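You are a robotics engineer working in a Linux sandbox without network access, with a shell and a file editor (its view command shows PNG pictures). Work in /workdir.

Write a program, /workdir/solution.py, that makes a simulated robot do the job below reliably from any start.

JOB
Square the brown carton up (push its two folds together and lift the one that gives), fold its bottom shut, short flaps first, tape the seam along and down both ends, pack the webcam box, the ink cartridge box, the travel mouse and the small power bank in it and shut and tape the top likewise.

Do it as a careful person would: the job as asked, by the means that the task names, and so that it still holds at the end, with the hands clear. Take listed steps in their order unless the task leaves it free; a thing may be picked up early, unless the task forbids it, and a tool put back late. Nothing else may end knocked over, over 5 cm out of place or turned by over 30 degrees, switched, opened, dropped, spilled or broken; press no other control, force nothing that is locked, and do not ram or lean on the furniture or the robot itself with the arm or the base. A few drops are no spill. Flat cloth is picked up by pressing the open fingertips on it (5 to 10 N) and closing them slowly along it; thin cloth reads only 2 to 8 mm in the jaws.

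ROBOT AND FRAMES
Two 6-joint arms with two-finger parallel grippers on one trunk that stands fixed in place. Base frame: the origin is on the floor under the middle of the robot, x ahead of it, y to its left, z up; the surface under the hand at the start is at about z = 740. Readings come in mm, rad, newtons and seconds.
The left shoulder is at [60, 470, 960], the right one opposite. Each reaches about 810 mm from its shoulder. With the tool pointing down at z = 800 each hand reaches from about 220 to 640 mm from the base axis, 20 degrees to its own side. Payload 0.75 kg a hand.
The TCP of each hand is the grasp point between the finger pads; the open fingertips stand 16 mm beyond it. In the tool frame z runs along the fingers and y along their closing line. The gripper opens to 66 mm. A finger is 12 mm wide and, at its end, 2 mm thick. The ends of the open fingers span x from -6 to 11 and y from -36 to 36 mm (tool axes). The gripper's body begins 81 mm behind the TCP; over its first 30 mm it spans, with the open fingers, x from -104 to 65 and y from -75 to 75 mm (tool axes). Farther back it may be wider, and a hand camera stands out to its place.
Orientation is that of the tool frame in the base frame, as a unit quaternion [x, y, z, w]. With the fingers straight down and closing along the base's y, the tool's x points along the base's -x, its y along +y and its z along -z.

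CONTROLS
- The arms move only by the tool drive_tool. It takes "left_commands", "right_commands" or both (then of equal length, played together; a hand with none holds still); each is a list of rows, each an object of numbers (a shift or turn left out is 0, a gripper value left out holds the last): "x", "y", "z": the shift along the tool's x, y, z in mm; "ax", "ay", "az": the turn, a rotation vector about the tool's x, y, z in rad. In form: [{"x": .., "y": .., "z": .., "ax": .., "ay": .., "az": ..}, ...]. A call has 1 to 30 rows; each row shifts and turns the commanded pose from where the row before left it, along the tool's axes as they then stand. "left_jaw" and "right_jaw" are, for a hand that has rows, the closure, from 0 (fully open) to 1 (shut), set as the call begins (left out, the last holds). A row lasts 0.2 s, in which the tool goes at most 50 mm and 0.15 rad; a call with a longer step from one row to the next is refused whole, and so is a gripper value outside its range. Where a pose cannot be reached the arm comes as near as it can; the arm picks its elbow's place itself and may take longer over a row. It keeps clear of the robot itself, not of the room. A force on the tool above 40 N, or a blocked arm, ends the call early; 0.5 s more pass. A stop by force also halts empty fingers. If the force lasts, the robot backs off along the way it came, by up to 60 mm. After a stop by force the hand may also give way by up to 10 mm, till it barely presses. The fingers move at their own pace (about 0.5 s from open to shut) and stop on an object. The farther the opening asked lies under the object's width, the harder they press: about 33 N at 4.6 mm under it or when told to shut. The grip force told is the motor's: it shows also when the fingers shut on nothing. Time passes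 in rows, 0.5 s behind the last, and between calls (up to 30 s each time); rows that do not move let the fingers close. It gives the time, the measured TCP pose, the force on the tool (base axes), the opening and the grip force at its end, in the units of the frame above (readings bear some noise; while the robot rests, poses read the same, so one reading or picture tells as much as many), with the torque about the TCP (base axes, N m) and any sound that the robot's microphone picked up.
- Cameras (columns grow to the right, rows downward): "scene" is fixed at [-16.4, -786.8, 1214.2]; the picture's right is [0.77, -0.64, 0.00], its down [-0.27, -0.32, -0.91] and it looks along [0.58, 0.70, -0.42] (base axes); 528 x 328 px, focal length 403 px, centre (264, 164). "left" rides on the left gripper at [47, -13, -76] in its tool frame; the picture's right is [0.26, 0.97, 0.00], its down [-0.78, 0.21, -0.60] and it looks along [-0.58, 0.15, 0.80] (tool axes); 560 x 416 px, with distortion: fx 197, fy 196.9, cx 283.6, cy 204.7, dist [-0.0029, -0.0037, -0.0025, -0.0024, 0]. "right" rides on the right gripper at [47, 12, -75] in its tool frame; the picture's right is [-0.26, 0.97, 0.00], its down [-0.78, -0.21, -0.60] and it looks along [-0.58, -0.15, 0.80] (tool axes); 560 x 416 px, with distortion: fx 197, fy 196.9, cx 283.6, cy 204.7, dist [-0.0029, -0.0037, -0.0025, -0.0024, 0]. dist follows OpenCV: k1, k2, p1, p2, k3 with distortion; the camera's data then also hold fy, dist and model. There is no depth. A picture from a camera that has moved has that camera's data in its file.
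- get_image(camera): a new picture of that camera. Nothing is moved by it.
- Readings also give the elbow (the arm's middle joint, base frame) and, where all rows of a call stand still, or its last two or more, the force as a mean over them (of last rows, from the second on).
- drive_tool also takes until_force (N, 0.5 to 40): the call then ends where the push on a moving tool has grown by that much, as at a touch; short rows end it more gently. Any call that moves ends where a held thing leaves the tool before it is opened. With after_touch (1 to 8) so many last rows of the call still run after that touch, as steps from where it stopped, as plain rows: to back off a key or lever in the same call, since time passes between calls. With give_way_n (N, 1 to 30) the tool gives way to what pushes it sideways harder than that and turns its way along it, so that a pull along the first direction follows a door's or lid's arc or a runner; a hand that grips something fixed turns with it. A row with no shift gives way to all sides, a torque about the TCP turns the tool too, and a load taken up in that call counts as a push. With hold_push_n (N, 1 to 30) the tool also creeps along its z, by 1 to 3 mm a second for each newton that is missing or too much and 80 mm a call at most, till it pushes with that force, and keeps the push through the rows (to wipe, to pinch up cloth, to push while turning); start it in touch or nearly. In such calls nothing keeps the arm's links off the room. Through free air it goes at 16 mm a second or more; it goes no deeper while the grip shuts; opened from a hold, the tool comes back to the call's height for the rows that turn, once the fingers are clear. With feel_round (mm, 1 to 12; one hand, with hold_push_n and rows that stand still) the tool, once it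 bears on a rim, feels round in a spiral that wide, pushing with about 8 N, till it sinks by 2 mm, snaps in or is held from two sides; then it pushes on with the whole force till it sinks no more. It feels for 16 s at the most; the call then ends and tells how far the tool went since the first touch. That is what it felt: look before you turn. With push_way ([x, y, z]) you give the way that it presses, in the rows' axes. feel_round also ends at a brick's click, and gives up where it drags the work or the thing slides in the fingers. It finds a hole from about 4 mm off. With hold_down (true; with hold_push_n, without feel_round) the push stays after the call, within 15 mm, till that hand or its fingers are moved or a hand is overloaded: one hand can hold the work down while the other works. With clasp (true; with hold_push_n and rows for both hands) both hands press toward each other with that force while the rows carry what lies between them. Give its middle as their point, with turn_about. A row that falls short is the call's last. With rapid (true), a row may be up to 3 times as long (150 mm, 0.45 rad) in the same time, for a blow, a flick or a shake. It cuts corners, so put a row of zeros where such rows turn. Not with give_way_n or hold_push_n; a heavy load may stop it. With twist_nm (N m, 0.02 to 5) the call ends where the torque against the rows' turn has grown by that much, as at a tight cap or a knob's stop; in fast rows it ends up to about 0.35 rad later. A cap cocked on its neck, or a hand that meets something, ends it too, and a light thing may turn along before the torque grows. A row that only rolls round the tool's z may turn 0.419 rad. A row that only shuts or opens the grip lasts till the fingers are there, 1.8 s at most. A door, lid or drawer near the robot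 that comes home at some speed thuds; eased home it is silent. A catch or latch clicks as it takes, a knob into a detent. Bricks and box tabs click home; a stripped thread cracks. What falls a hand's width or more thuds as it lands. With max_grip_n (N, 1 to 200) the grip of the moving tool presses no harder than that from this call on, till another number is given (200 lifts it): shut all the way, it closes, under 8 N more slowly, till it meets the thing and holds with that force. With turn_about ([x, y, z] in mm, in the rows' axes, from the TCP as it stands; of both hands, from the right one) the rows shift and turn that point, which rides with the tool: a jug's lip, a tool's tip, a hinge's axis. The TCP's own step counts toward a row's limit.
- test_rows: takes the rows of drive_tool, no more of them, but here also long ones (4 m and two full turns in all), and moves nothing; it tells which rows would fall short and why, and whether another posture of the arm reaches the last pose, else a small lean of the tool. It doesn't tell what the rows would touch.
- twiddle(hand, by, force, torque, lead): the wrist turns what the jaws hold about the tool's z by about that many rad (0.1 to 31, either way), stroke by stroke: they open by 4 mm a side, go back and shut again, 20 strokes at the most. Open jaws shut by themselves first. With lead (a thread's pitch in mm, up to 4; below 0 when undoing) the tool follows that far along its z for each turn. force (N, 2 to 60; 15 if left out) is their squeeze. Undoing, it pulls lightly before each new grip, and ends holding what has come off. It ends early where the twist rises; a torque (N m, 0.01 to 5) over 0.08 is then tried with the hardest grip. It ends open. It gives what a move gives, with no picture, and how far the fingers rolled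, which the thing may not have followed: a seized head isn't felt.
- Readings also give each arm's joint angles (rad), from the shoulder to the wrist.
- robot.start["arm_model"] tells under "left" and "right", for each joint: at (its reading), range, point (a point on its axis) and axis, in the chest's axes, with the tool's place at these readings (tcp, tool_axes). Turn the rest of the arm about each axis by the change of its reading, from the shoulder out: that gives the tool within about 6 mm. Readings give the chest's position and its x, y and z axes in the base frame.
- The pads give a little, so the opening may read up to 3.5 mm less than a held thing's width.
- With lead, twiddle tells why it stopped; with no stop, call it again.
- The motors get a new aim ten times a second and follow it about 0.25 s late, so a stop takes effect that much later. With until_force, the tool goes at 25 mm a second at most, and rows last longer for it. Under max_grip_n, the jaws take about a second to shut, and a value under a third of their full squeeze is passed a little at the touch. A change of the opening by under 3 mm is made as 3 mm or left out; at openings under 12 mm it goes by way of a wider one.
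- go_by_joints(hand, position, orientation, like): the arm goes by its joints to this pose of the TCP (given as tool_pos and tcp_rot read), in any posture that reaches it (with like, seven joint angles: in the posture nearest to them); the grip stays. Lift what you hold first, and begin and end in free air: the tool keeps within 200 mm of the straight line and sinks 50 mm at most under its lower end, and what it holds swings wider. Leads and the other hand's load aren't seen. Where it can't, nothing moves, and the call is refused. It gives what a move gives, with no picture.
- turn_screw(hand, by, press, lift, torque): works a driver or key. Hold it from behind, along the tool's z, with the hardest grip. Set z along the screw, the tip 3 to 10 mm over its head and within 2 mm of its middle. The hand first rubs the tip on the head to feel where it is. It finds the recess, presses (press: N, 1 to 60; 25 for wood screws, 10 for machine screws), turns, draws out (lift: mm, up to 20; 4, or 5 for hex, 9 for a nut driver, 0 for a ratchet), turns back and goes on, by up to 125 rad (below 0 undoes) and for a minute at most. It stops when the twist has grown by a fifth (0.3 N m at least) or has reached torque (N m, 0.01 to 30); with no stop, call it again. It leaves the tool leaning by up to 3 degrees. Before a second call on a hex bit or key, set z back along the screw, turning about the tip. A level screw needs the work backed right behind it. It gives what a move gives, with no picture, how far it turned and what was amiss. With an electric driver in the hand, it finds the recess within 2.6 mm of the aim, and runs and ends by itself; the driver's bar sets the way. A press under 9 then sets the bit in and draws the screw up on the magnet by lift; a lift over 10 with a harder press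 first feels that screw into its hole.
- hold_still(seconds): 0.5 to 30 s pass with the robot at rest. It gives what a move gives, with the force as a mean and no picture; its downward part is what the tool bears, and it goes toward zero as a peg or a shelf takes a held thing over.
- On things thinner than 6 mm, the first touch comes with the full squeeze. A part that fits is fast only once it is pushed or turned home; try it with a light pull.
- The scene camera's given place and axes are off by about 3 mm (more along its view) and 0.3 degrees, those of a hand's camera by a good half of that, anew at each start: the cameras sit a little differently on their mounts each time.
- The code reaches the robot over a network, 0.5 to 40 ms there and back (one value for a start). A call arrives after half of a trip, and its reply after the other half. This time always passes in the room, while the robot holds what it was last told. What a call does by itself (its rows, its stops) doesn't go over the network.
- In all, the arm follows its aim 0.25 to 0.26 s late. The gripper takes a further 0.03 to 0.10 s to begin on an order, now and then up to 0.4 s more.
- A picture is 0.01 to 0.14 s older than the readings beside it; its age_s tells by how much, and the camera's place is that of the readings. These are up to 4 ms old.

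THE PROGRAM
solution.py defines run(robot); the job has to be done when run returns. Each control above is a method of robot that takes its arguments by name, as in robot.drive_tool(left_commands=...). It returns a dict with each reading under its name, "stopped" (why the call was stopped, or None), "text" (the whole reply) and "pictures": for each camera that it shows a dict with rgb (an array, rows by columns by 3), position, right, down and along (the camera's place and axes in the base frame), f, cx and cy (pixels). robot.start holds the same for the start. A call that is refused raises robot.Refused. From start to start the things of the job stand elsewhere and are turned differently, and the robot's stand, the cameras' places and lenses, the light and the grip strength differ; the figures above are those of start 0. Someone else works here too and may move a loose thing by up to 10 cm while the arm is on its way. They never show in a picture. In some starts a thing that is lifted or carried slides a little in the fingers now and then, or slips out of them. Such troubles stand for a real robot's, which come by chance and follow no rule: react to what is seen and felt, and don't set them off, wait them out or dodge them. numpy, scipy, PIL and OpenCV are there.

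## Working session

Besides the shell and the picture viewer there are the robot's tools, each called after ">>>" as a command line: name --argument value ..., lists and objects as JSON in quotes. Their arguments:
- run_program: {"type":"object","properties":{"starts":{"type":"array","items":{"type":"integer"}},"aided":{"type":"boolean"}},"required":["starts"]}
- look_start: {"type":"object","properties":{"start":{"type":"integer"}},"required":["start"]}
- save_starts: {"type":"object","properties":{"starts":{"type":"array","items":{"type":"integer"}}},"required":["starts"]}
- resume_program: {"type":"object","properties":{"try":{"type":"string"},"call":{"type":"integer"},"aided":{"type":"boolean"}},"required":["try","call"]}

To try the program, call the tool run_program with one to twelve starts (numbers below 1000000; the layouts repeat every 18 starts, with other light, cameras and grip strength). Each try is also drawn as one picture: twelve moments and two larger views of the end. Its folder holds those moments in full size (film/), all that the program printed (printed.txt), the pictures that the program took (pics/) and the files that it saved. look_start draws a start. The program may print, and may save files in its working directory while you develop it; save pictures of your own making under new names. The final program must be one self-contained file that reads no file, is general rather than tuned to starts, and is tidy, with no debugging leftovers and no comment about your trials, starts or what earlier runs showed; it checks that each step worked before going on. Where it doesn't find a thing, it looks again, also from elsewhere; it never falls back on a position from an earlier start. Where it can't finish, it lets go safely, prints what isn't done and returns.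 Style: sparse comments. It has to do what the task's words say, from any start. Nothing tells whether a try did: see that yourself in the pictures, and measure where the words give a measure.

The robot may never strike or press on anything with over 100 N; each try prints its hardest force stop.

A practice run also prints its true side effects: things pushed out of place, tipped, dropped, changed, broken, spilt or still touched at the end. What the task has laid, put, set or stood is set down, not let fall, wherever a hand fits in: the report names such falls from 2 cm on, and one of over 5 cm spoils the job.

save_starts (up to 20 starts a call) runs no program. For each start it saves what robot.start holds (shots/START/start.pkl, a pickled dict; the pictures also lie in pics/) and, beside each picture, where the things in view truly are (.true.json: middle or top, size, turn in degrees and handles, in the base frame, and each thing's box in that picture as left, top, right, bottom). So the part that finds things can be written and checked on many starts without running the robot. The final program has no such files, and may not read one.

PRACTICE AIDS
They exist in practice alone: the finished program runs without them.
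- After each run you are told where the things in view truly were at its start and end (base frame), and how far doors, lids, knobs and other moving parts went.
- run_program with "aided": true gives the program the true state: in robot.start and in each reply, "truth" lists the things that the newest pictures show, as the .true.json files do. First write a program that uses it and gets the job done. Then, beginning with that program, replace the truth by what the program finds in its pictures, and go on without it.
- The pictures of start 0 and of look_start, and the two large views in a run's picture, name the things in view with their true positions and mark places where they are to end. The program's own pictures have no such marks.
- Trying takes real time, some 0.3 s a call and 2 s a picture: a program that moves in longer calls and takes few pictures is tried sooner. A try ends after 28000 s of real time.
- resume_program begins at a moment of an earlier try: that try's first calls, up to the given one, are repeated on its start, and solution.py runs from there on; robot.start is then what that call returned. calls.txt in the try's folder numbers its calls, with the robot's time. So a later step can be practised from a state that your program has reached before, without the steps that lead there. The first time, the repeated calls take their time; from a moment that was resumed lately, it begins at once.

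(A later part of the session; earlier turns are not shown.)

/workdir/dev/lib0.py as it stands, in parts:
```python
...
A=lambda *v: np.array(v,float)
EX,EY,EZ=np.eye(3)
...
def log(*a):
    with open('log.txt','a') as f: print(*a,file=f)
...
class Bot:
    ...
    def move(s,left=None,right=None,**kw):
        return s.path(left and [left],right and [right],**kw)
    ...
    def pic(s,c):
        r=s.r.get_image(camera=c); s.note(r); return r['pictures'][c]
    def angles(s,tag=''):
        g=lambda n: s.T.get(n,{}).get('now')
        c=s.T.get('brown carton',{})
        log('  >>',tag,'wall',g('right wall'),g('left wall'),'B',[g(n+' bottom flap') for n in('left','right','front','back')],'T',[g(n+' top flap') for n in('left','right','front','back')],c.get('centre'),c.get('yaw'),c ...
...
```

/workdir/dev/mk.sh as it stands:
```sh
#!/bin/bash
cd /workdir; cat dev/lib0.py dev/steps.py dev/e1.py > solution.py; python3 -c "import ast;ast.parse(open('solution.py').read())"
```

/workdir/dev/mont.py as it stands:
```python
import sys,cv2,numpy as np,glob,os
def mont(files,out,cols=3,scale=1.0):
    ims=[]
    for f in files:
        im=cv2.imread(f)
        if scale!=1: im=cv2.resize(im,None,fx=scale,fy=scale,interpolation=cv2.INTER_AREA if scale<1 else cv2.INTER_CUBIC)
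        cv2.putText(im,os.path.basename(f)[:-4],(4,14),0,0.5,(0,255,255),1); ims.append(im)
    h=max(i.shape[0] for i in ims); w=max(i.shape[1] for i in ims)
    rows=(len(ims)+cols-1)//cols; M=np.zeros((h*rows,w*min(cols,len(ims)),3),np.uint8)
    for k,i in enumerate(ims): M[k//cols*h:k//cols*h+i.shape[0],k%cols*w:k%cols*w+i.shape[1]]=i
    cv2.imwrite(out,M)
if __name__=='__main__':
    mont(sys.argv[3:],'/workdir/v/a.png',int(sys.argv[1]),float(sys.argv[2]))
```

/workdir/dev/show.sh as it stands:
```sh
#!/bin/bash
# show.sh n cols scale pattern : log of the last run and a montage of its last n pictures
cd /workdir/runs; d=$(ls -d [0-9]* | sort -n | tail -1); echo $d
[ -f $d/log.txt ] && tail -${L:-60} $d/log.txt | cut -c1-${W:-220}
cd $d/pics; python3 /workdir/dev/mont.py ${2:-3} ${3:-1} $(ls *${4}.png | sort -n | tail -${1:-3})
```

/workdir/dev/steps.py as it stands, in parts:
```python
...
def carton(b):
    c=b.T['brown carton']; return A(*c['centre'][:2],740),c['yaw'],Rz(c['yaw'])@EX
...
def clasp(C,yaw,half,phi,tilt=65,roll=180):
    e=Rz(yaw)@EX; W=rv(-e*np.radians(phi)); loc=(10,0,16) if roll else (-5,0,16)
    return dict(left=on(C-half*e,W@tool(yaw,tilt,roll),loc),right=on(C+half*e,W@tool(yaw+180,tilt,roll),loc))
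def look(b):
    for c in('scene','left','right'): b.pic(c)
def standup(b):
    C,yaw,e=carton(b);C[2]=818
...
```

```bash
cd /workdir; dev/show.sh 4 2 1 scene
```

```text
025_start17
l t 58.8 cmd [380. 200. 980.] err [ -1.5   5.1 -14.6] [1.4 1.2 0.3] F [1.3, 0.7, -5.5] op 65.9 q [ 40   2 108   0  52  90]
r t 58.8 cmd [ 380. -280.  980.] err [-1.1  1.2  1.7] [ 0.6 -0.5  0.6] F [6.9, 3.4, 0.4] op 65.9 q [ 26  -7 116  11  53  61]
[ 28.9  22.  136.8 133.3  57.1 -31.8] [ 13.5  23.  134.2 110.2  63.  -25.5]
l t 62.9 cmd [370.7 158.6 876.4] err [-1.1 -1.  -0.1] [ 0.4 -0.2  0.2] F [1.8, -2.0, 3.9] op 65.9 q [ 29  22 137 134  56 -32]
r t 62.9 cmd [ 390.5 -218.4  876.4] err [0.3 2.7 8.5] [ 0.5 -0.9  0.2] F [2.2, 1.5, 4.0] op 65.9 q [ 14  22 134 110  63 -25]
l t 64.3 cmd [373.1 113.6 821.4] err [ 0.1  4.6 -4.4] [0.7 0.5 0.9] F [-3.5, 3.5, 6.9] op 65.9 q [ 36  36 130 144  60 -39]
r t 64.3 cmd [ 388.1 -173.4  821.4] err [-1.2  1.7  6.3] [ 0.4 -0.2 -0.2] F [-4.3, -2.4, 6.0] op 65.9 q [ 22  34 130 123  64 -34]
l t 65.8 cmd [374.5  86.7 821.4] err [ 1.9  4.3 -3.9] [ 0.7 -0.1  0.7] F [-4.0, 4.8, 4.2] op 65.9 q [ 40  37 126 147  57 -38]
r t 65.8 cmd [ 386.7 -146.5  821.4] err [-0.1 -0.3  7.5] [ 0.4 -0.8 -0.1] F [-5.2, -4.8, 5.0] op 65.9 q [ 27  35 128 127  62 -34]
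  >> clasp wall 2.0 2.0 B [0.0, -0.0, 0.1, 0.0] T [0.0, -0.0, 0.1, 0.0] [379.0, -30.0, 742.0] -87.0 0
l t 67.6 cmd [374.5  86.7 916.4] err [  2.2   2.8 -12. ] [1.  0.3 0.8] F [6.7, -4.6, -7.2] op 65.9 q [ 40  20 127 140  44 -27]
r t 67.6 cmd [ 386.7 -146.5  916.4] err [1.7 0.1 1.8] [ 0.4 -0.5 -0.3] F [7.8, 2.1, -6.3] op 65.9 q [ 27  18 129 118  54 -18]
  >> lift wall 2.0 2.0 B [0.0, -0.0, 0.1, 0.0] T [0.0, -0.0, 0.1, 0.0] [379.0, -30.0, 742.0] -87.0 0
l t 69.6 cmd [373.5  86.6 915.8] err [ -4.4   1.8 -12.7] [1.5 0.5 0. ] F [-3.4, 1.3, -3.3] op 65.9 q [ 36  19 122 111  42  25]
r t 69.6 cmd [ 385.7 -146.5  915.8] err [-4.4  0.4  5.3] [ 0.7 -0.7  0.2] F [-9.2, -2.2, 2.1] op 65.9 q [ 25  17 123  96  54  27]
  >> -15 wall 2.0 2.0 B [0.0, -0.0, 0.1, 0.0] T [0.0, -0.0, 0.1, 0.0] [379.0, -30.0, 742.0] -87.0 0
l t 71.5 cmd [372.3  86.5 915.8] err [-2.7  2.  -6.3] [ 0.6 -0.5  0. ] F [-7.8, 3.5, 1.5] op 65.9 q [ 32  23 114  92  53  65]
r t 71.5 cmd [ 384.5 -146.6  915.8] err [-4.6  1.4  5.9] [ 0.5 -0.9  0.3] F [-8.4, -2.4, 2.3] op 65.9 q [ 22  22 113  81  65  65]
  >> 15 wall 2.0 2.0 B [0.0, -0.0, 0.1, 0.0] T [0.0, -0.0, 0.1, 0.0] [379.0, -30.0, 742.0] -87.0 0
l t 73.5 cmd [371.3  86.5 916.4] err [-2.5  0.7 -6. ] [ 0.5 -0.2  0.1] F [-8.6, 3.6, 2.6] op 65.9 q [ 29  30 106  87  68  94]
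r t 73.5 cmd [ 383.5 -146.7  916.4] err [-3.3  1.   5.8] [ 0.8 -1.1 -0.1] F [-8.6, -2.8, 2.3] op 65.9 q [ 21  30 105  78  78  93]
  >> 45 wall 2.0 2.0 B [0.0, -0.0, 0.1, 0.0] T [0.0, -0.0, 0.1, 0.0] [379.0, -30.0, 742.0] -87.0 0
l t 75.3 cmd [371.3  86.5 866.4] err [-3.7  1.3 -5.4] [ 0.6  0.3 -0.1] F [-7.3, 2.8, 4.3] op 65.9 q [ 29  37 106  90  68  87]
r t 75.3 cmd [ 383.5 -146.7  866.4] err [-3.1  1.   7.4] [ 0.6 -0.5 -0.1] F [-7.4, -3.0, 3.8] op 65.9 q [ 21  37 105  79  77  87]
  >> down wall 2.0 2.0 B [0.0, -0.0, 0.1, 0.0] T [0.0, -0.0, 0.1, 0.0] [379.0, -30.0, 742.0] -87.0 0
l t 76.8 cmd [369.3 123.4 866.4] err [ -0.6  -0.3 -12. ] [0.7 0.9 0.2] F [7.5, -4.1, -6.5] op 65.9 q [ 25  37 109  87  70  85]
r t 76.8 cmd [ 385.4 -183.6  866.4] err [0.6 3.7 2.7] [ 0.7 -0.5 -0.4] F [4.8, 2.5, -2.5] op 65.9 q [ 16  37 106  76  80  85]
  >> off wall 2.0 2.0 B [0.0, -0.0, 0.1, 0.0] T [0.0, -0.0, 0.1, 0.0] [379.0, -30.0, 742.0] -87.0 0
l t 78.2 cmd [367.  168.4 964.4] err [  0.2  -1.4 -10.4] [0.3 0.2 0.1] F [7.4, -3.4, -3.2] op 65.9 q [ 19  20 114  79  76  96]
r t 78.2 cmd [ 387.8 -228.5  964.4] err [-1.2  2.3 -2.3] [ 0.9 -0.2 -0.1] F [3.7, 2.0, -4.6] op 65.9 q [  9  23 107  70  88  96]
{'name': 'brown carton', 'centre': [379.0, -30.0, 742.0], 'size': [220.0, 101.0, 4.0], 'yaw': -87.0, 'tilt': 0, 'foot_top_z': [740.0, 743.0]}
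{'name': 'webcam box', 'centre': [324.0, 394.0, 765.0], 'size': [85.0, 52.0, 50.0], 'yaw': 180.0, 'tilt': 0, 'foot_top_z': [740.0, 790.0]}
{'name': 'brown carton inside', 'top': [334.0, -32.0, 818.0], 'size': [208.0, 138.0], 'yaw': -87.0}
{'name': 'ink cartridge box', 'centre': [507.0, 255.0, 764.0], 'size': [90.0, 36.0, 48.0], 'yaw': 125.0, 'tilt': 0, 'foot_top_z': [740.0, 788.0]}
{'name': 'travel mouse', 'centre': [446.0, 388.0, 756.0], 'size': [55.0, 94.0, 33.0], 'yaw': -87.0, 'tilt': 0, 'foot_top_z': [740.0, 773.0]}
{'name': 'small power bank', 'centre': [588.0, 127.0, 751.0], 'size': [98.0, 44.0, 23.0], 'yaw': 7.0, 'tilt': 0, 'foot_top_z': [740.0, 763.0]}
{'name': 'brown carton back wall', 'centre': [385.0, -180.0, 751.0], 'moves': 'turns', 'axis': [-1.0, -0.04, 0.0], 'pivot': [390.0, -290.0, 749.0], 'now': 178.0, 'shut_open': [90.0, 0.0]}
{'name': 'brown carton right wall', 'centre': [387.0, -215.0, 744.0], 'moves': 'turns', 'axis': [-1.0, -0.04, 0.0], 'pivot': [384.0, -140.0, 743.0], 'now': 2.0, 'shut_open': [90.0, 0.0]}
{'name': 'brown carton back bottom flap', 'centre': [297.0, -184.0, 751.0], 'handles': [[268.0, -221.0, 751.0]], 'moves': 'turns', 'axis': [0.04, -1.0, 0.0], 'pivot': [335.0, -182.0, 751.0], 'now': 0.0, 'shut_open': [90.
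{'name': 'brown carton back top flap', 'centre': [474.0, -176.0, 751.0], 'handles': [[504.0, -174.0, 751.0]], 'moves': 'turns', 'axis': [-0.04, 1.0, 0.0], 'pivot': [436.0, -177.0, 751.0], 'now': 0.0, 'shut_open': [90.0, 
{'name': 'brown carton left wall', 'centre': [377.0, 5.0, 748.0], 'moves': 'turns', 'axis': [-1.0, -0.04, 0.0], 'pivot': [380.0, -70.0, 749.0], 'now': 2.0, 'shut_open': [90.0, 0.0]}
{'name': 'brown carton front bottom flap', 'centre': [290.0, -34.0, 742.0], 'handles': [[259.0, 0.0, 742.0]], 'moves': 'turns', 'axis': [-0.04, 1.0, 0.0], 'pivot': [328.0, -32.0, 742.0], 'now': 0.1, 'shut_open': [90.0, 0
{'name': 'brown carton front top flap', 'centre': [467.0, -26.0, 742.0], 'handles': [[497.0, -25.0, 742.0]], 'moves': 'turns', 'axis': [0.04, -1.0, 0.0], 'pivot': [429.0, -28.0, 742.0], 'now': 0.1, 'shut_open': [90.0, 0.
{'name': 'brown carton right bottom flap', 'centre': [302.0, -219.0, 744.0], 'handles': [[271.0, -196.0, 744.0]], 'moves': 'turns', 'axis': [-0.04, 1.0, -0.03], 'pivot': [340.0, -217.0, 744.0], 'now': -0.0, 'shut_open': 
{'name': 'brown carton right top flap', 'centre': [472.0, -211.0, 744.0], 'handles': [[501.0, -210.0, 744.0]], 'moves': 'turns', 'axis': [0.04, -1.0, 0.03], 'pivot': [434.0, -213.0, 744.0], 'now': -0.0, 'shut_open': [90.
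{'name': 'brown carton left bottom flap', 'centre': [292.0, 1.0, 748.0], 'handles': [[264.0, -24.0, 749.0]], 'moves': 'turns', 'axis': [0.04, -1.0, 0.03], 'pivot': [330.0, 3.0, 748.0], 'now': 0.0, 'shut_open': [90.0, 0.0
{'name': 'brown carton left top flap', 'centre': [462.0, 9.0, 748.0], 'handles': [[492.0, 10.0, 748.0]], 'moves': 'turns', 'axis': [-0.04, 1.0, -0.03], 'pivot': [424.0, 7.0, 748.0], 'now': 0.0, 'shut_open': [90.0, 0.0]}
{'name': 'folded red t-shirt', 'centre': [470.0, 570.0, 771.0], 'size': [189.0, 229.0, 21.0], 'yaw': -89.0, 'tilt': 0, 'foot_top_z': [758.0, 783.0]}
{'name': 'blue tape gun', 'centre': [550.0, -538.0, 769.0], 'size': [307.0, 125.0, 58.0], 'yaw': -10.0, 'tilt': 0, 'foot_top_z': [740.0, 798.0], 'handles': [[455.0, -539.0, 769.0]]}
{'name': 'leaflet', 'centre': [768.0, -104.0, 873.0], 'size': [420.0, 193.0, 265.0], 'yaw': -94.0, 'tilt': 0, 'foot_top_z': [740.0, 1005.0]}
```

View /workdir/v/a.png

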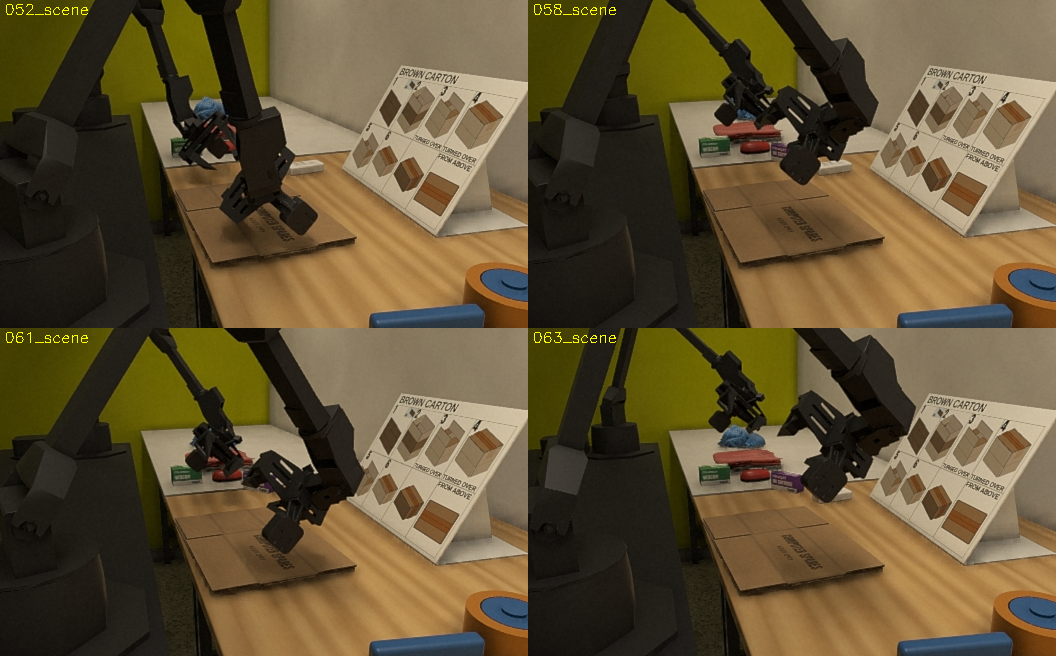

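```bash
cd /workdir; tail -3 runs/024_start17/calls.txt | cut -c1-150
cat > dev/e1.py <<'E'
def run(robot):
    b=Bot(robot)
    look(b)
    standup(b)
    look(b)
    for n,t in b.T.items():
        if 'flap' in n or 'wall' in n or 'carton' in n: log(n,t.get('centre'),t.get('pivot'),t.get('axis'),t.get('now'),t.get('yaw'),t.get('tilt'))
E
dev/mk.sh
```

```text
58 101.1 s drive_tool
59 104.6 s hold_still
60 104.6 s get_image
```

>>> resume_program --try "024_start17" --call 60 --aided true

```text
start 17: the program crashed; ended at 105 s after 3 calls; force stops 0; side effects: none; picture: runs/026_start17/film.png
truly, at the start (base frame, mm): brown carton middle [430.0, -156.0, 742.0], turned -78.0 degrees; webcam box middle [330.0, 61.0, 765.0], turned -174.0 degrees; brown carton inside top [386.0, -165.0, 818.0], turned -78.0 degrees; ink cartridge box middle [507.0, 255.0, 764.0], turned 125.0 degrees; travel mouse middle [452.0, 78.0, 756.0], turned -115.0 degrees; small power bank middle [588.0, 127.0, 751.0], turned 7.0 degrees; brown carton left wall middle [422.0, -122.0, 748.0], turned to 2.0 degrees (shut 90.0, open 0.0); brown carton left bottom flap middle [339.0, -139.0, 748.0], turned to 0.0 degrees (shut 90.0, open 0.0); brown carton back bottom flap middle [374.0, -321.0, 751.0], turned to 0.0 degrees (shut 90.0, open 0.0); brown carton front bottom flap middle [343.0, -175.0, 742.0], turned to 0.0 degrees (shut 90.0, open 0.0); brown carton back wall middle [461.0, -303.0, 751.0], turned to 178.0 degrees (shut 90.0, open 0.0); brown carton left top flap middle [505.0, -104.0, 748.0], turned to 0.0 degrees (shut 90.0, open 0.0); brown carton right bottom flap middle [385.0, -355.0, 744.0], turned to -0.0 degrees (shut 90.0, open 0.0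); brown carton right wall middle [468.0, -337.0, 744.0], turned to 2.0 degrees (shut 90.0, open 0.0); brown carton front top flap middle [517.0, -138.0, 742.0], turned to 0.0 degrees (shut 90.0, open 0.0); brown carton back top flap middle [548.0, -284.0, 751.0], turned to 0.0 degrees (shut 90.0, open 0.0)
truly, at the end (base frame, mm): webcam box middle [324.0, 394.0, 765.0], turned 180.0 degrees; ink cartridge box middle [507.0, 255.0, 764.0], turned 125.0 degrees; travel mouse middle [447.0, 394.0, 756.0], turned -91.0 degrees; brown carton back wall middle [386.0, -59.0, 895.0], turned to 95.1 degrees (shut 90.0, open 0.0); brown carton back top flap middle [474.0, -57.0, 895.0], turned to 0.0 degrees (shut 90.0, open 0.0); brown carton back bottom flap middle [297.0, -61.0, 895.0], turned to 0.0 degrees (shut 90.0, open 0.0); brown carton right wall middle [388.0, -164.0, 818.0], turned to 84.9 degrees (shut 90.0, open 0.0); brown carton left wall middle [383.0, 59.0, 819.0], turned to 84.9 degrees (shut 90.0, open 0.0); brown carton right bottom flap middle [303.0, -166.0, 818.0], turned to -0.0 degrees (shut 90.0, open 0.0); brown carton right top flap middle [473.0, -162.0, 818.0], turned to -0.0 degrees (shut 90.0, open 0.0); brown carton left bottom flap middle [298.0, 57.0, 819.0], turned to 0.0 degrees (shut 90.0, open 0.0); brown carton front top flap middle [474.0, -44.0, 742.0], turned to 0.2 degrees (shut 90.0, open 0.0); brown carton front bottom flap middle [296.0, -48.0, 742.0], turned to 0.1 degrees (shut 90.0, open 0.0); leaflet middle [768.0, -104.0, 873.0], turned -94.0 degrees; blue tape gun middle [550.0, -538.0, 769.0], turned -10.0 degrees
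truly, parts that move: brown carton left wall turns from 90 (shut) to 0 (open) degrees: 2 at the start, 2 to 135 on the way, 84.9 at the end; brown carton left bottom flap turns from 90 (shut) to 0 (open) degrees: 0 at the start, 0 to 0 on the way, 0 at the end; brown carton back bottom flap turns from 90 (shut) to 0 (open) degrees: 0 at the start, 0 to 0 on the way, 0 at the end; brown carton front bottom flap turns from 90 (shut) to 0 (open) degrees: 0 at the start, 0 to 0.1 on the way, 0.1 at the end; brown carton back wall turns from 90 (shut) to 0 (open) degrees: 178 at the start, 45 to 178 on the way, 95.1 at the end; brown carton left top flap turns from 90 (shut) to 0 (open) degrees: 0 at the start, 0 to 0 on the way, 0 at the end; brown carton right bottom flap turns from 90 (shut) to 0 (open) degrees: -0 at the start, -0 to -0 on the way, -0 at the end; brown carton right wall turns from 90 (shut) to 0 (open) degrees: 2 at the start, 2 to 135 on the way, 84.9 at the end
Traceback (most recent call last):
  File "solution.py", line 173, in run
    standup(b)
    ~~~~~~~^^^
  File "solution.py", line 156, in standup
    C,yaw,e=carton(b);C[2]=818
            ~~~~~~^^^
  File "solution.py", line 113, in carton
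    c=b.T['brown carton']; return A(*c['centre'][:2],740),c['yaw'],Rz(c['yaw'])@EX
      ~~~^^^^^^^^^^^^^^^^
KeyError: 'brown carton'
```

```bash
cd /workdir; W=150 dev/show.sh 4 2 1 scene; tail -1 runs/026*/calls.txt | cut -c1-100
```

```text
026_start17
63 104.8 s get_image
```

View /workdir/v/a.png

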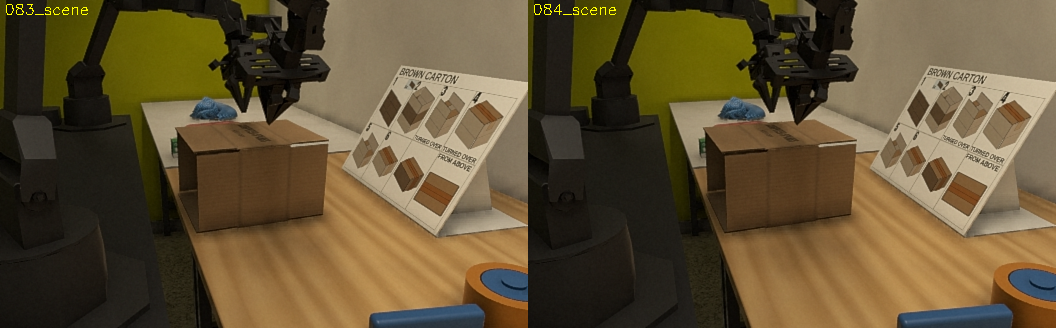

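```bash
cd /workdir; python3 - <<'E'
s=open('dev/steps.py').read()
s=s.replace('''def look(b):
    for c in('scene','left','right'): b.pic(c)
''','''def look(b,cams=('scene',)):
    b.T={k:v for k,v in b.T.items() if 'flap' not in k and 'wall' not in k}
    for c in cams: b.pic(c)
def box(b,cams=('scene',)):
    "centre and axes (X left to right, Y to front, Z to top)"
    look(b,cams)
    a=np.radians(b.T.get('right wall',b.T.get('left wall',{'now':90}))['now']);s=75*np.cos(a);h=75*np.sin(a)
    M={'front':(-s,h+1.5,50.5),'back':(s,-h-1.5,50.5),'left':(-111.5,0,47),'right':(111.5,0,47)};P=[];Q=[]
    for n,m in M.items():
        for e,k in(('top',1),('bottom',-1)):
            t=b.T.get('%s %s flap'%(n,e))
            if t: P.append(A(*m)*A(1,1,k));Q.append(t['pivot'])
    P=np.array(P);Q=np.array(Q);r,rs=Rot.align_vectors(Q-Q.mean(0),P-P.mean(0));R=r.as_matrix()
    C=Q.mean(0)-R@P.mean(0);log('  box',C,'X',R[:,0]*100,'Z',R[:,2]*100,'n',len(P),'res',round(rs,1))
    return C,R
def azim(v): return float(np.degrees(np.arctan2(v[1],v[0])))
''')
s=s.replace("C,yaw,e=carton(b);C[2]=818","C,R=box(b);yaw=azim(R[:,0])")
open('dev/steps.py','w').write(s)
E
cat > dev/e1.py <<'E'
def run(robot):
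    b=Bot(robot)
    standup(b)
    box(b)
    for n,t in b.T.items():
        if 'flap' in n or 'wall' in n or 'carton' in n: log(n,t.get('centre'),t.get('pivot'),t.get('axis'),t.get('now'),t.get('yaw'),t.get('tilt'))
E
dev/mk.sh
```

```text
(no output)
```

>>> resume_program --try "024_start17" --call 60 --aided true

```text
start 17: the program ran to its end; ended at 129 s after 16 calls; force stops 0; side effects: none; picture: runs/027_start17/film.png
truly, at the start (base frame, mm): brown carton middle [430.0, -156.0, 742.0], turned -78.0 degrees; webcam box middle [330.0, 61.0, 765.0], turned -174.0 degrees; brown carton inside top [386.0, -165.0, 818.0], turned -78.0 degrees; ink cartridge box middle [507.0, 255.0, 764.0], turned 125.0 degrees; travel mouse middle [452.0, 78.0, 756.0], turned -115.0 degrees; small power bank middle [588.0, 127.0, 751.0], turned 7.0 degrees; brown carton left wall middle [422.0, -122.0, 748.0], turned to 2.0 degrees (shut 90.0, open 0.0); brown carton left bottom flap middle [339.0, -139.0, 748.0], turned to 0.0 degrees (shut 90.0, open 0.0); brown carton back bottom flap middle [374.0, -321.0, 751.0], turned to 0.0 degrees (shut 90.0, open 0.0); brown carton front bottom flap middle [343.0, -175.0, 742.0], turned to 0.0 degrees (shut 90.0, open 0.0); brown carton back wall middle [461.0, -303.0, 751.0], turned to 178.0 degrees (shut 90.0, open 0.0); brown carton left top flap middle [505.0, -104.0, 748.0], turned to 0.0 degrees (shut 90.0, open 0.0); brown carton right bottom flap middle [385.0, -355.0, 744.0], turned to -0.0 degrees (shut 90.0, open 0.0); brown carton right wall middle [468.0, -337.0, 744.0], turned to 2.0 degrees (shut 90.0, open 0.0); brown carton front top flap middle [517.0, -138.0, 742.0], turned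 to 0.0 degrees (shut 90.0, open 0.0); brown carton back top flap middle [548.0, -284.0, 751.0], turned to 0.0 degrees (shut 90.0, open 0.0)
truly, at the end (base frame, mm): brown carton middle [365.0, 101.0, 742.0], turned -74.0 degrees; webcam box middle [324.0, 394.0, 765.0], turned 180.0 degrees; brown carton inside top [322.0, 89.0, 818.0], turned -74.0 degrees; ink cartridge box middle [507.0, 255.0, 764.0], turned 125.0 degrees; travel mouse middle [447.0, 394.0, 756.0], turned -91.0 degrees; small power bank middle [588.0, 127.0, 751.0], turned 7.0 degrees; brown carton back wall middle [390.0, 13.0, 864.0], turned to 127.8 degrees (shut 90.0, open 0.0); brown carton left wall middle [347.0, 164.0, 804.0], turned to 52.2 degrees (shut 90.0, open 0.0); brown carton back top flap middle [476.0, 37.0, 864.0], turned to 0.0 degrees (shut 90.0, open 0.0); brown carton left top flap middle [429.0, 188.0, 805.0], turned to -1.1 degrees (shut 90.0, open 0.0); brown carton back bottom flap middle [304.0, -11.0, 864.0], turned to 0.1 degrees (shut 90.0, open 0.0); brown carton left bottom flap middle [266.0, 141.0, 804.0], turned to 0.0 degrees (shut 90.0, open 0.0); brown carton front top flap middle [451.0, 125.0, 742.0], turned to 1.0 degrees (shut 90.0, open 0.0); brown carton right bottom flap middle [326.0, -73.0, 802.0], turned to 0.7 degrees (shut 90.0, open 0.0); brown carton front bottom flap middle [280.0, 77.0, 743.0], turned to 1.2 degrees (shut 90.0, open 0.0); brown carton right wall middle [408.0, -50.0, 802.0], turned to 52.2 degrees (shut 90.0, open 0.0)
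truly, parts that move: brown carton left wall turns from 90 (shut) to 0 (open) degrees: 2 at the start, 2 to 84.9 on the way, 52.2 at the end; brown carton left bottom flap turns from 90 (shut) to 0 (open) degrees: 0 at the start, 0 to 0 on the way, 0 at the end; brown carton back bottom flap turns from 90 (shut) to 0 (open) degrees: 0 at the start, 0 to 0.1 on the way, 0.1 at the end; brown carton front bottom flap turns from 90 (shut) to 0 (open) degrees: 0 at the start, 0 to 1.2 on the way, 1.2 at the end; brown carton back wall turns from 90 (shut) to 0 (open) degrees: 178 at the start, 95.1 to 178 on the way, 127.8 at the end; brown carton left top flap turns from 90 (shut) to 0 (open) degrees: 0 at the start, -1.1 to 0 on the way, -1.1 at the end; brown carton right bottom flap turns from 90 (shut) to 0 (open) degrees: -0 at the start, -0 to 0.7 on the way, 0.7 at the end; brown carton right wall turns from 90 (shut) to 0 (open) degrees: 2 at the start, 2 to 84.9 on the way, 52.2 at the end
```

```bash
cd /workdir; W=150 dev/show.sh 4 2 1 scene; tail -1 runs/027*/calls.txt | cut -c1-100
```

```text
027_start17
  box [385.5 -52.5 818.5] X [   2.2 -100.    -0.2] Z [100.    2.2   0.1] n 7 res 1.1
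l t 109.0 cmd [380. 200. 980.] err [-0.7 -5.2  5.2] [-1.7 -0.6 -0.8] F [6.8, -5.9, 0.7] op 65.6 q [ 40   1 107   1  51  89]
r t 109.0 cmd [ 380. -280.  980.] err [-2.  -2.5 -1.6] [-0.1  0.3  0.3] F [-2.5, -2.4, -4.0] op 65.6 q [ 26  -7 116  10  53  61]
[ 30.7  24.1 131.3 131.6  54.8 -28.8] [  9.5  22.2 136.1 108.5  64.2 -26.3]
l t 113.4 cmd [383.  136.2 876.8] err [ 2.8 -7.8 14.7] [-2.1 -1.2 -0.3] F [1.3, -0.3, 3.4] op 65.6 q [ 31  23 130 132  56 -28]
r t 113.4 cmd [ 391.2 -241.1  876.8] err [2.1 2.9 8.4] [ 0.1 -1.1  0.2] F [1.5, 1.9, 3.7] op 65.6 q [ 10  21 136 109  64 -26]
l t 114.8 cmd [384.   91.2 821.8] err [ 2.5 -7.3 13.2] [-1.6 -0.6  0.3] F [-4.4, 3.7, 5.9] op 65.6 q [ 38  36 123 142  57 -35]
r t 114.8 cmd [ 390.3 -196.2  821.8] err [ 1.9 -1.1  5.2] [ 0.1  0.  -0.3] F [-5.5, -2.7, 5.6] op 65.6 q [ 18  34 132 121  65 -35]
l t 116.3 cmd [384.6  64.2 821.8] err [ 4.1 -5.  13.4] [-1.5 -1.   0.1] F [-5.4, 6.8, 4.3] op 65.9 q [ 41  37 119 144  54 -34]
r t 116.3 cmd [ 389.7 -169.2  821.8] err [ 4.2 -4.2  5.8] [ 0.1 -0.5 -0.8] F [-5.3, -5.7, 5.0] op 65.6 q [ 23  34 130 126  63 -35]
  >> clasp wall 50.5 50.5 B [0.0, -0.0, 0.1, 0.0] T [None, -0.0, 0.2, 0.0] None None None
l t 118.1 cmd [384.6  64.2 916.8] err [ 2.6 -3.9  5.4] [-1.  -0.6  0.1] F [5.1, -3.4, -7.5] op 65.9 q [ 41  22 121 136  43 -22]
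r t 118.1 cmd [ 389.7 -169.2  916.8] err [ 5.2 -3.7  0.9] [-0.1 -0.2 -0.8] F [7.8, 2.0, -6.9] op 65.6 q [ 23  16 132 117  54 -18]
  >> lift wall 50.6 50.6 B [0.0, -0.0, 0.1, 0.0] T [None, -0.0, 0.5, 0.0] [382.0, -41.0, 846.0] -63.0 39
l t 120.1 cmd [383.6  64.2 916.2] err [-3.2 -3.8  8.9] [-1.3 -0.9 -0.5] F [-4.8, 3.0, -1.8] op 65.9 q [ 37  21 115 108  43  28]
r t 120.1 cmd [ 388.6 -169.2  916.2] err [-2.8 -0.7  2.9] [-0.1 -0.7  0.1] F [-8.0, -2.1, 1.7] op 65.9 q [ 21  16 125  94  55  27]
  >> -15 wall 52.4 52.4 B [0.0, 0.3, 0.1, 0.0] T [None, -0.0, 2.8, 0.0] [382.0, -34.0, 825.0] -65.0 32
l t 122.0 cmd [382.4  64.2 916.2] err [-3.6 -5.4 13.1] [-1.8 -1.2 -0.5] F [-8.7, 4.0, 2.2] op 65.6 q [ 34  25 106  91  54  69]
r t 122.0 cmd [ 387.4 -169.2  916.2] err [-1.3  0.   4.7] [ 0.1 -0.9  0.1] F [-7.5, -2.1, 1.6] op 65.6 q [ 19  21 115  80  65  64]
  >> 15 wall 67.4 67.4 B [0.0, 0.7, 1.2, 0.1] T [None, -0.0, 1.1, 0.0] [381.0, 25.0, 742.0] -74.0 0
l t 124.0 cmd [381.3  64.2 916.8] err [-3.1 -5.5 13.8] [-2.  -1.7 -0.7] F [-7.9, 3.6, 2.8] op 65.6 q [31 32 98 87 69 97]
r t 124.0 cmd [ 386.4 -169.2  916.8] err [-2.2  1.2  4.3] [ 0.1 -0.9  0.2] F [-7.2, -1.8, 2.0] op 65.6 q [ 17  28 107  76  79  92]
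  >> 45 wall 67.0 67.0 B [0.0, 0.7, 1.2, 0.1] T [None, -0.0, 1.1, 0.0] [381.0, 25.0, 742.0] -74.0 0
l t 125.8 cmd [381.3  64.2 866.4] err [-1.3 -6.5 14.8] [-1.7 -1.  -0.3] F [-7.4, 3.7, 4.3] op 65.6 q [31 39 98 89 69 92]
r t 125.8 cmd [ 386.4 -169.2  866.4] err [-0.4  0.4  5.5] [ 0.2 -0.2  0. ] F [-8.1, -3.2, 5.3] op 65.6 q [ 17  36 106  78  78  86]
  >> down wall 36.8 36.8 B [0.0, 0.7, 1.2, 0.1] T [-1.1, -0.0, 1.1, 0.0] [367.0, 80.0, 742.0] -75.0 0
l t 127.3 cmd [380.5 101.2 866.4] err [ -1.3 -11.2   6.7] [-1.6 -0.5 -0.3] F [7.5, -5.1, -5.6] op 65.6 q [ 28  38 102  88  71  88]
r t 127.3 cmd [ 387.2 -206.2  866.4] err [1.9 3.  0.9] [ 0.2  0.1 -0.1] F [6.9, 2.6, -5.6] op 65.6 q [ 12  36 108  74  80  84]
  >> off wall 34.8 34.8 B [0.0, 0.7, 1.2, 0.1] T [-1.1, -0.0, 1.0, 0.0] [365.0, 101.0, 742.0] -74.0 0
l t 128.7 cmd [379.6 146.1 964.4] err [-0.3 -5.8  5. ] [-1.9 -1.  -0.3] F [8.2, -3.8, -4.2] op 65.6 q [ 21  23 107  80  77  99]
r t 128.7 cmd [ 388.2 -251.2  964.4] err [-0.7  3.3 -2.7] [0.4 0.4 0.1] F [-0.6, 0.4, -5.3] op 65.6 q [  6  22 109  69  89  95]
  box [377.5  57.1 803. ] X [ 27.2 -96.2  -0.6] Z [96.2 27.2  0. ] n 8 res 2.0
brown carton [365.0, 101.0, 742.0] None None None -74.0 0
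back wall [390.0, 13.0, 864.0] [420.0, -93.0, 862.0] [-0.96, -0.27, 0.0] 127.8 None None
left wall [347.0, 164.0, 804.0] [360.0, 119.0, 862.0] [-0.96, -0.27, 0.0] 52.2 None None
back top flap [476.0, 37.0, 864.0] [439.0, 27.0, 864.0] [-0.27, 0.96, 0.0] 0.0 None None
left top flap [429.0, 188.0, 805.0] [392.0, 177.0, 804.0] [-0.17, 0.59, -0.79] -1.1 None None
back bottom flap [304.0, -11.0, 864.0] [341.0, -1.0, 864.0] [0.27, -0.96, 0.0] 0.1 None None
left bottom flap [266.0, 141.0, 804.0] [302.0, 152.0, 804.0] [0.17, -0.59, 0.79] 0.0 None None
front top flap [451.0, 125.0, 742.0] [414.0, 115.0, 742.0] [0.27, -0.96, 0.0] 1.0 None None
right bottom flap [326.0, -73.0, 802.0] [363.0, -63.0, 802.0] [-0.17, 0.59, -0.79] 0.7 None None
front bottom flap [280.0, 77.0, 743.0] [316.0, 88.0, 742.0] [-0.27, 0.96, 0.0] 1.2 None None
right wall [408.0, -50.0, 802.0] [395.0, -5.0, 743.0] [-0.96, -0.27, 0.0] 52.2 None None
right top flap [490.0, -27.0, 802.0] [453.0, -38.0, 802.0] [0.17, -0.59, 0.79] -0.0 None None
76 128.8 s get_image
```

View /workdir/v/a.png

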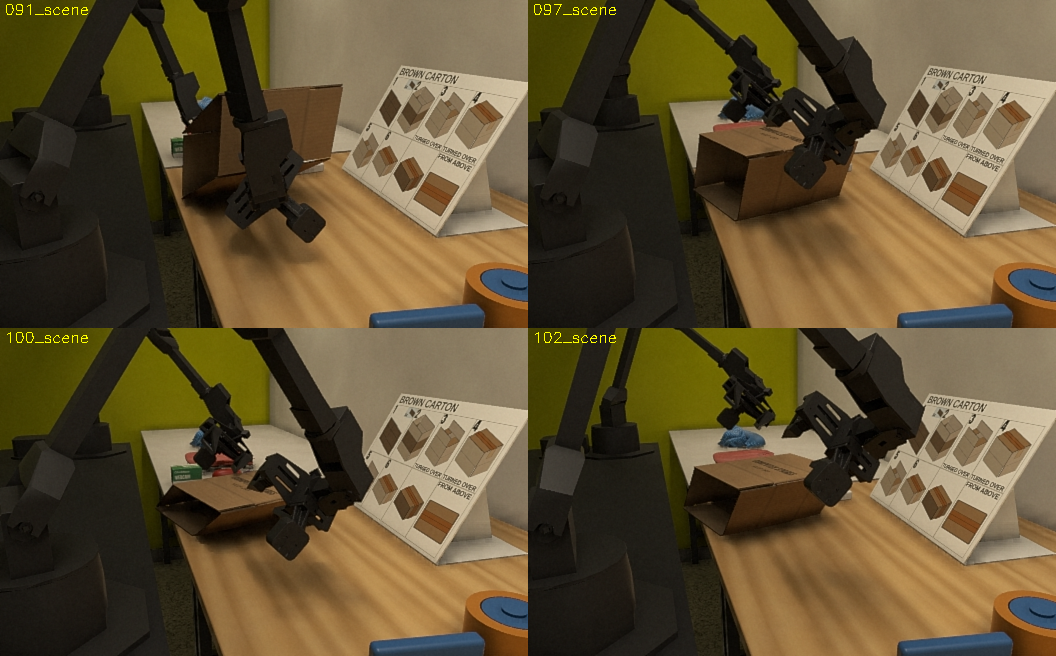

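```bash
cd /workdir; ls runs/027_start17/film runs/027_start17/pics | tr '\n' ' '; cd runs/027_start17; python3 /workdir/dev/mont.py 3 0.75 $(ls film/*.png | head -6)
```

```text
runs/027_start17/film: 00_105s.png 01_105s.png 02_105s.png 03_105s.png 04_113s.png 05_116s.png 06_124s.png 07_124s.png 08_127s.png 09_127s.png 10_129s.png 11_129s.png  runs/027_start17/pics: 084_scene.json 084_scene.png 085_scene.json 085_scene.png 091_scene.json 091_scene.png 097_scene.json 097_scene.png 100_scene.json 100_scene.png 102_scene.json 102_scene.png 
```

View /workdir/v/a.png

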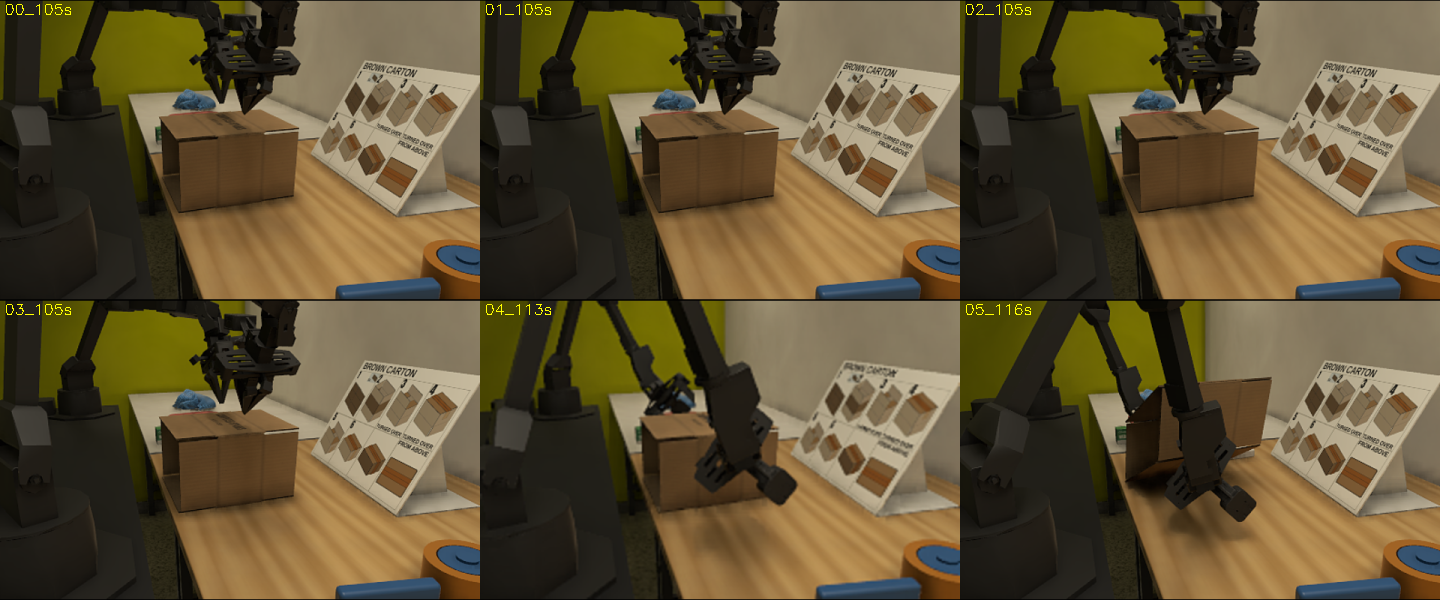

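```bash
cd /workdir; sed -n 60,68p runs/027_start17/calls.txt
cat > dev/e1.py <<'E'
def run(robot):
    b=Bot(robot)
    C,R=box(b);yaw=azim(R[:,0])
    k=clasp(C+5*EZ,yaw,125,-45);b.cmd=dict(k)
    b.pic('left');b.pic('right')
    for h in (118,113,108,103,98):
        b.move(**clasp(C+5*EZ,yaw,h,-45),step=8,rest=1);box(b);b.angles(h)
        if h in(113,103): b.pic('left');b.pic('right')
E
dev/mk.sh
```

```text
60 104.6 s get_image
61 104.7 s get_image
62 109.0 s drive_tool
63 113.4 s drive_tool
64 114.8 s drive_tool
65 116.3 s drive_tool
66 116.4 s get_image
67 118.1 s drive_tool
68 120.1 s drive_tool
```

>>> resume_program --try "027_start17" --call 64 --aided true

```text
start 17: the program ran to its end; ended at 120 s after 17 calls; force stops 0; side effects: spares carton right is still touched; spares carton left is still touched; picture: runs/028_start17/film.png
truly, at the start (base frame, mm): brown carton middle [430.0, -156.0, 742.0], turned -78.0 degrees; webcam box middle [330.0, 61.0, 765.0], turned -174.0 degrees; brown carton inside top [386.0, -165.0, 818.0], turned -78.0 degrees; ink cartridge box middle [507.0, 255.0, 764.0], turned 125.0 degrees; travel mouse middle [452.0, 78.0, 756.0], turned -115.0 degrees; small power bank middle [588.0, 127.0, 751.0], turned 7.0 degrees; brown carton left wall middle [422.0, -122.0, 748.0], turned to 2.0 degrees (shut 90.0, open 0.0); brown carton left bottom flap middle [339.0, -139.0, 748.0], turned to 0.0 degrees (shut 90.0, open 0.0); brown carton back bottom flap middle [374.0, -321.0, 751.0], turned to 0.0 degrees (shut 90.0, open 0.0); brown carton front bottom flap middle [343.0, -175.0, 742.0], turned to 0.0 degrees (shut 90.0, open 0.0); brown carton back wall middle [461.0, -303.0, 751.0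], turned to 178.0 degrees (shut 90.0, open 0.0); brown carton left top flap middle [505.0, -104.0, 748.0], turned to 0.0 degrees (shut 90.0, open 0.0); brown carton right bottom flap middle [385.0, -355.0, 744.0], turned to -0.0 degrees (shut 90.0, open 0.0); brown carton right wall middle [468.0, -337.0, 744.0], turned to 2.0 degrees (shut 90.0, open 0.0); brown carton front top flap middle [517.0, -138.0, 742.0], turned to 0.0 degrees (shut 90.0, open 0.0); brown carton back top flap middle [548.0, -284.0, 751.0], turned to 0.0 degrees (shut 90.0, open 0.0)
truly, at the end (base frame, mm): brown carton middle [405.0, -40.0, 791.0], turned -76.0 degrees; webcam box middle [324.0, 394.0, 765.0], turned 180.0 degrees; brown carton inside top [353.0, -17.0, 859.0], turned -76.0 degrees; small power bank middle [588.0, 127.0, 751.0], turned 7.0 degrees; brown carton left wall middle [385.0, 42.0, 817.0], turned to 50.3 degrees (shut 90.0, open 0.0); brown carton left bottom flap middle [303.0, 22.0, 817.0], turned to 0.0 degrees (shut 90.0, open 0.0); brown carton left top flap middle [468.0, 62.0, 817.0], turned to 0.0 degrees (shut 90.0, open 0.0); brown carton right bottom flap middle [350.0, -173.0, 914.0], turned to -0.0 degrees (shut 90.0, open 0.0); brown carton right wall middle [433.0, -153.0, 915.0], turned to 50.3 degrees (shut 90.0, open 0.0); brown carton front bottom flap middle [319.0, -61.0, 791.0], turned to 0.1 degrees (shut 90.0, open 0.0); brown carton front top flap middle [491.0, -19.0, 791.0], turned to 0.2 degrees (shut 90.0, open 0.0); brown carton back bottom flap middle [326.0, -92.0, 940.0], turned to 0.0 degrees (shut 90.0, open 0.0); brown carton back wall middle [413.0, -71.0, 940.0], turned to 129.7 degrees (shut 90.0, open 0.0); brown carton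 right top flap middle [515.0, -133.0, 914.0], turned to -0.0 degrees (shut 90.0, open 0.0); brown carton back top flap middle [499.0, -50.0, 940.0], turned to 0.0 degrees (shut 90.0, open 0.0); leaflet middle [768.0, -104.0, 873.0], turned -94.0 degrees
truly, parts that move: brown carton left wall turns from 90 (shut) to 0 (open) degrees: 2 at the start, 2 to 85.4 on the way, 50.3 at the end; brown carton left bottom flap turns from 90 (shut) to 0 (open) degrees: 0 at the start, 0 to 0 on the way, 0 at the end; brown carton back bottom flap turns from 90 (shut) to 0 (open) degrees: 0 at the start, 0 to 0 on the way, 0 at the end; brown carton front bottom flap turns from 90 (shut) to 0 (open) degrees: 0 at the start, 0 to 0.1 on the way, 0.1 at the end; brown carton back wall turns from 90 (shut) to 0 (open) degrees: 178 at the start, 94.6 to 178 on the way, 129.7 at the end; brown carton left top flap turns from 90 (shut) to 0 (open) degrees: 0 at the start, 0 to 0 on the way, 0 at the end; brown carton right bottom flap turns from 90 (shut) to 0 (open) degrees: -0 at the start, -0 to -0 on the way, -0 at the end; brown carton right wall turns from 90 (shut) to 0 (open) degrees: 2 at the start, 2 to 85.4 on the way, 50.3 at the end
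```

```bash
cd /workdir; W=150 dev/show.sh 12 4 0.7 ""
```

```text
028_start17
  box [385.5 -52.5 818.5] X [   2.2 -100.    -0.2] Z [100.    2.2   0.1] n 7 res 1.1
l t 115.9 cmd [384.2  84.2 821.8] err [ 5.9 -3.3 13.8] [-1.7 -0.9  0.6] F [-6.0, 8.8, 5.1] op 65.9 q [ 38  36 122 143  56 -35]
r t 115.9 cmd [ 390.1 -189.2  821.8] err [ 6.7 -6.4  5.6] [ 0.2 -0.1 -1.4] F [-4.9, -6.6, 5.5] op 65.6 q [ 19  34 132 122  65 -35]
  box [395.7 -52.9 818.5] X [  9.1 -99.6  -0.2] Z [99.6  9.1 -0.1] n 7 res 1.9
  >> 118 wall 85.4 85.4 B [0.0, -0.0, 0.1, 0.0] T [0.0, -0.0, None, 0.0] None None None
l t 116.9 cmd [384.3  79.2 821.8] err [ 8.6  1.  14. ] [-1.6 -0.9  1. ] F [-5.7, 10.6, 6.2] op 65.9 q [ 38  36 122 143  56 -35]
r t 116.9 cmd [ 390.  -184.2  821.8] err [ 10.8 -11.6   5.3] [ 0.1 -0.1 -2.4] F [-4.8, -8.4, 3.8] op 65.6 q [ 19  34 131 123  64 -35]
  box [399.7 -53.5 818.8] X [  9.9 -99.5   0.2] Z [99.5  9.9 -0. ] n 7 res 1.3
  >> 113 wall 85.4 85.4 B [0.0, -0.0, 0.1, 0.0] T [0.0, -0.0, None, 0.0] None None None
l t 118.0 cmd [384.4  74.2 821.8] err [ 4.7 -3.2 13.2] [-1.5 -1.1  0.4] F [-5.2, 7.2, 5.1] op 65.9 q [ 40  36 121 144  55 -35]
r t 118.0 cmd [ 389.9 -179.2  821.8] err [ 5.7 -4.1  6.2] [ 0.1 -0.4 -1. ] F [-5.3, -4.1, 4.5] op 65.6 q [ 21  34 131 124  64 -35]
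  box [402.4 -54.  853.5] X [ 15.8 -93.4  32.2] Z [98.6 16.7  0.2] n 8 res 1.6
  >> 108 wall 61.6 61.6 B [0.0, -0.0, 0.1, 0.0] T [0.0, -0.0, 0.2, 0.0] None None None
l t 119.0 cmd [384.5  69.2 821.8] err [ 4.8 -3.  12.9] [-1.4 -1.2  0.3] F [-3.9, 6.1, 5.1] op 65.9 q [ 40  37 120 144  55 -35]
r t 119.0 cmd [ 389.8 -174.2  821.8] err [ 5.1 -5.2  5.8] [ 0.  -0.3 -0.8] F [-5.0, -5.3, 5.1] op 65.6 q [ 22  34 131 125  63 -35]
  box [406.4 -54.9 859. ] X [ 19.1 -90.5  38. ] Z [97.9 20.6 -0.1] n 8 res 2.1
  >> 103 wall 56.0 56.0 B [0.0, -0.0, 0.1, 0.0] T [0.0, -0.0, 0.2, 0.0] None None None
l t 120.0 cmd [384.6  64.2 821.8] err [ 4.8 -3.1 12.6] [-1.4 -1.2  0.2] F [-4.7, 6.4, 5.1] op 65.9 q [ 41  37 119 144  54 -35]
r t 120.0 cmd [ 389.7 -169.2  821.8] err [ 4.9 -4.2  5.6] [ 0.1 -0.5 -0.8] F [-5.0, -4.5, 5.6] op 65.6 q [ 23  34 130 125  63 -35]
  box [408.8 -55.5 865.5] X [ 21.2 -87.2  44.1] Z [97.2 23.7  0. ] n 8 res 2.7
  >> 98 wall 50.3 50.3 B [0.0, -0.0, 0.1, 0.0] T [0.0, -0.0, 0.2, 0.0] [405.0, -40.0, 791.0] -76.0 27
```

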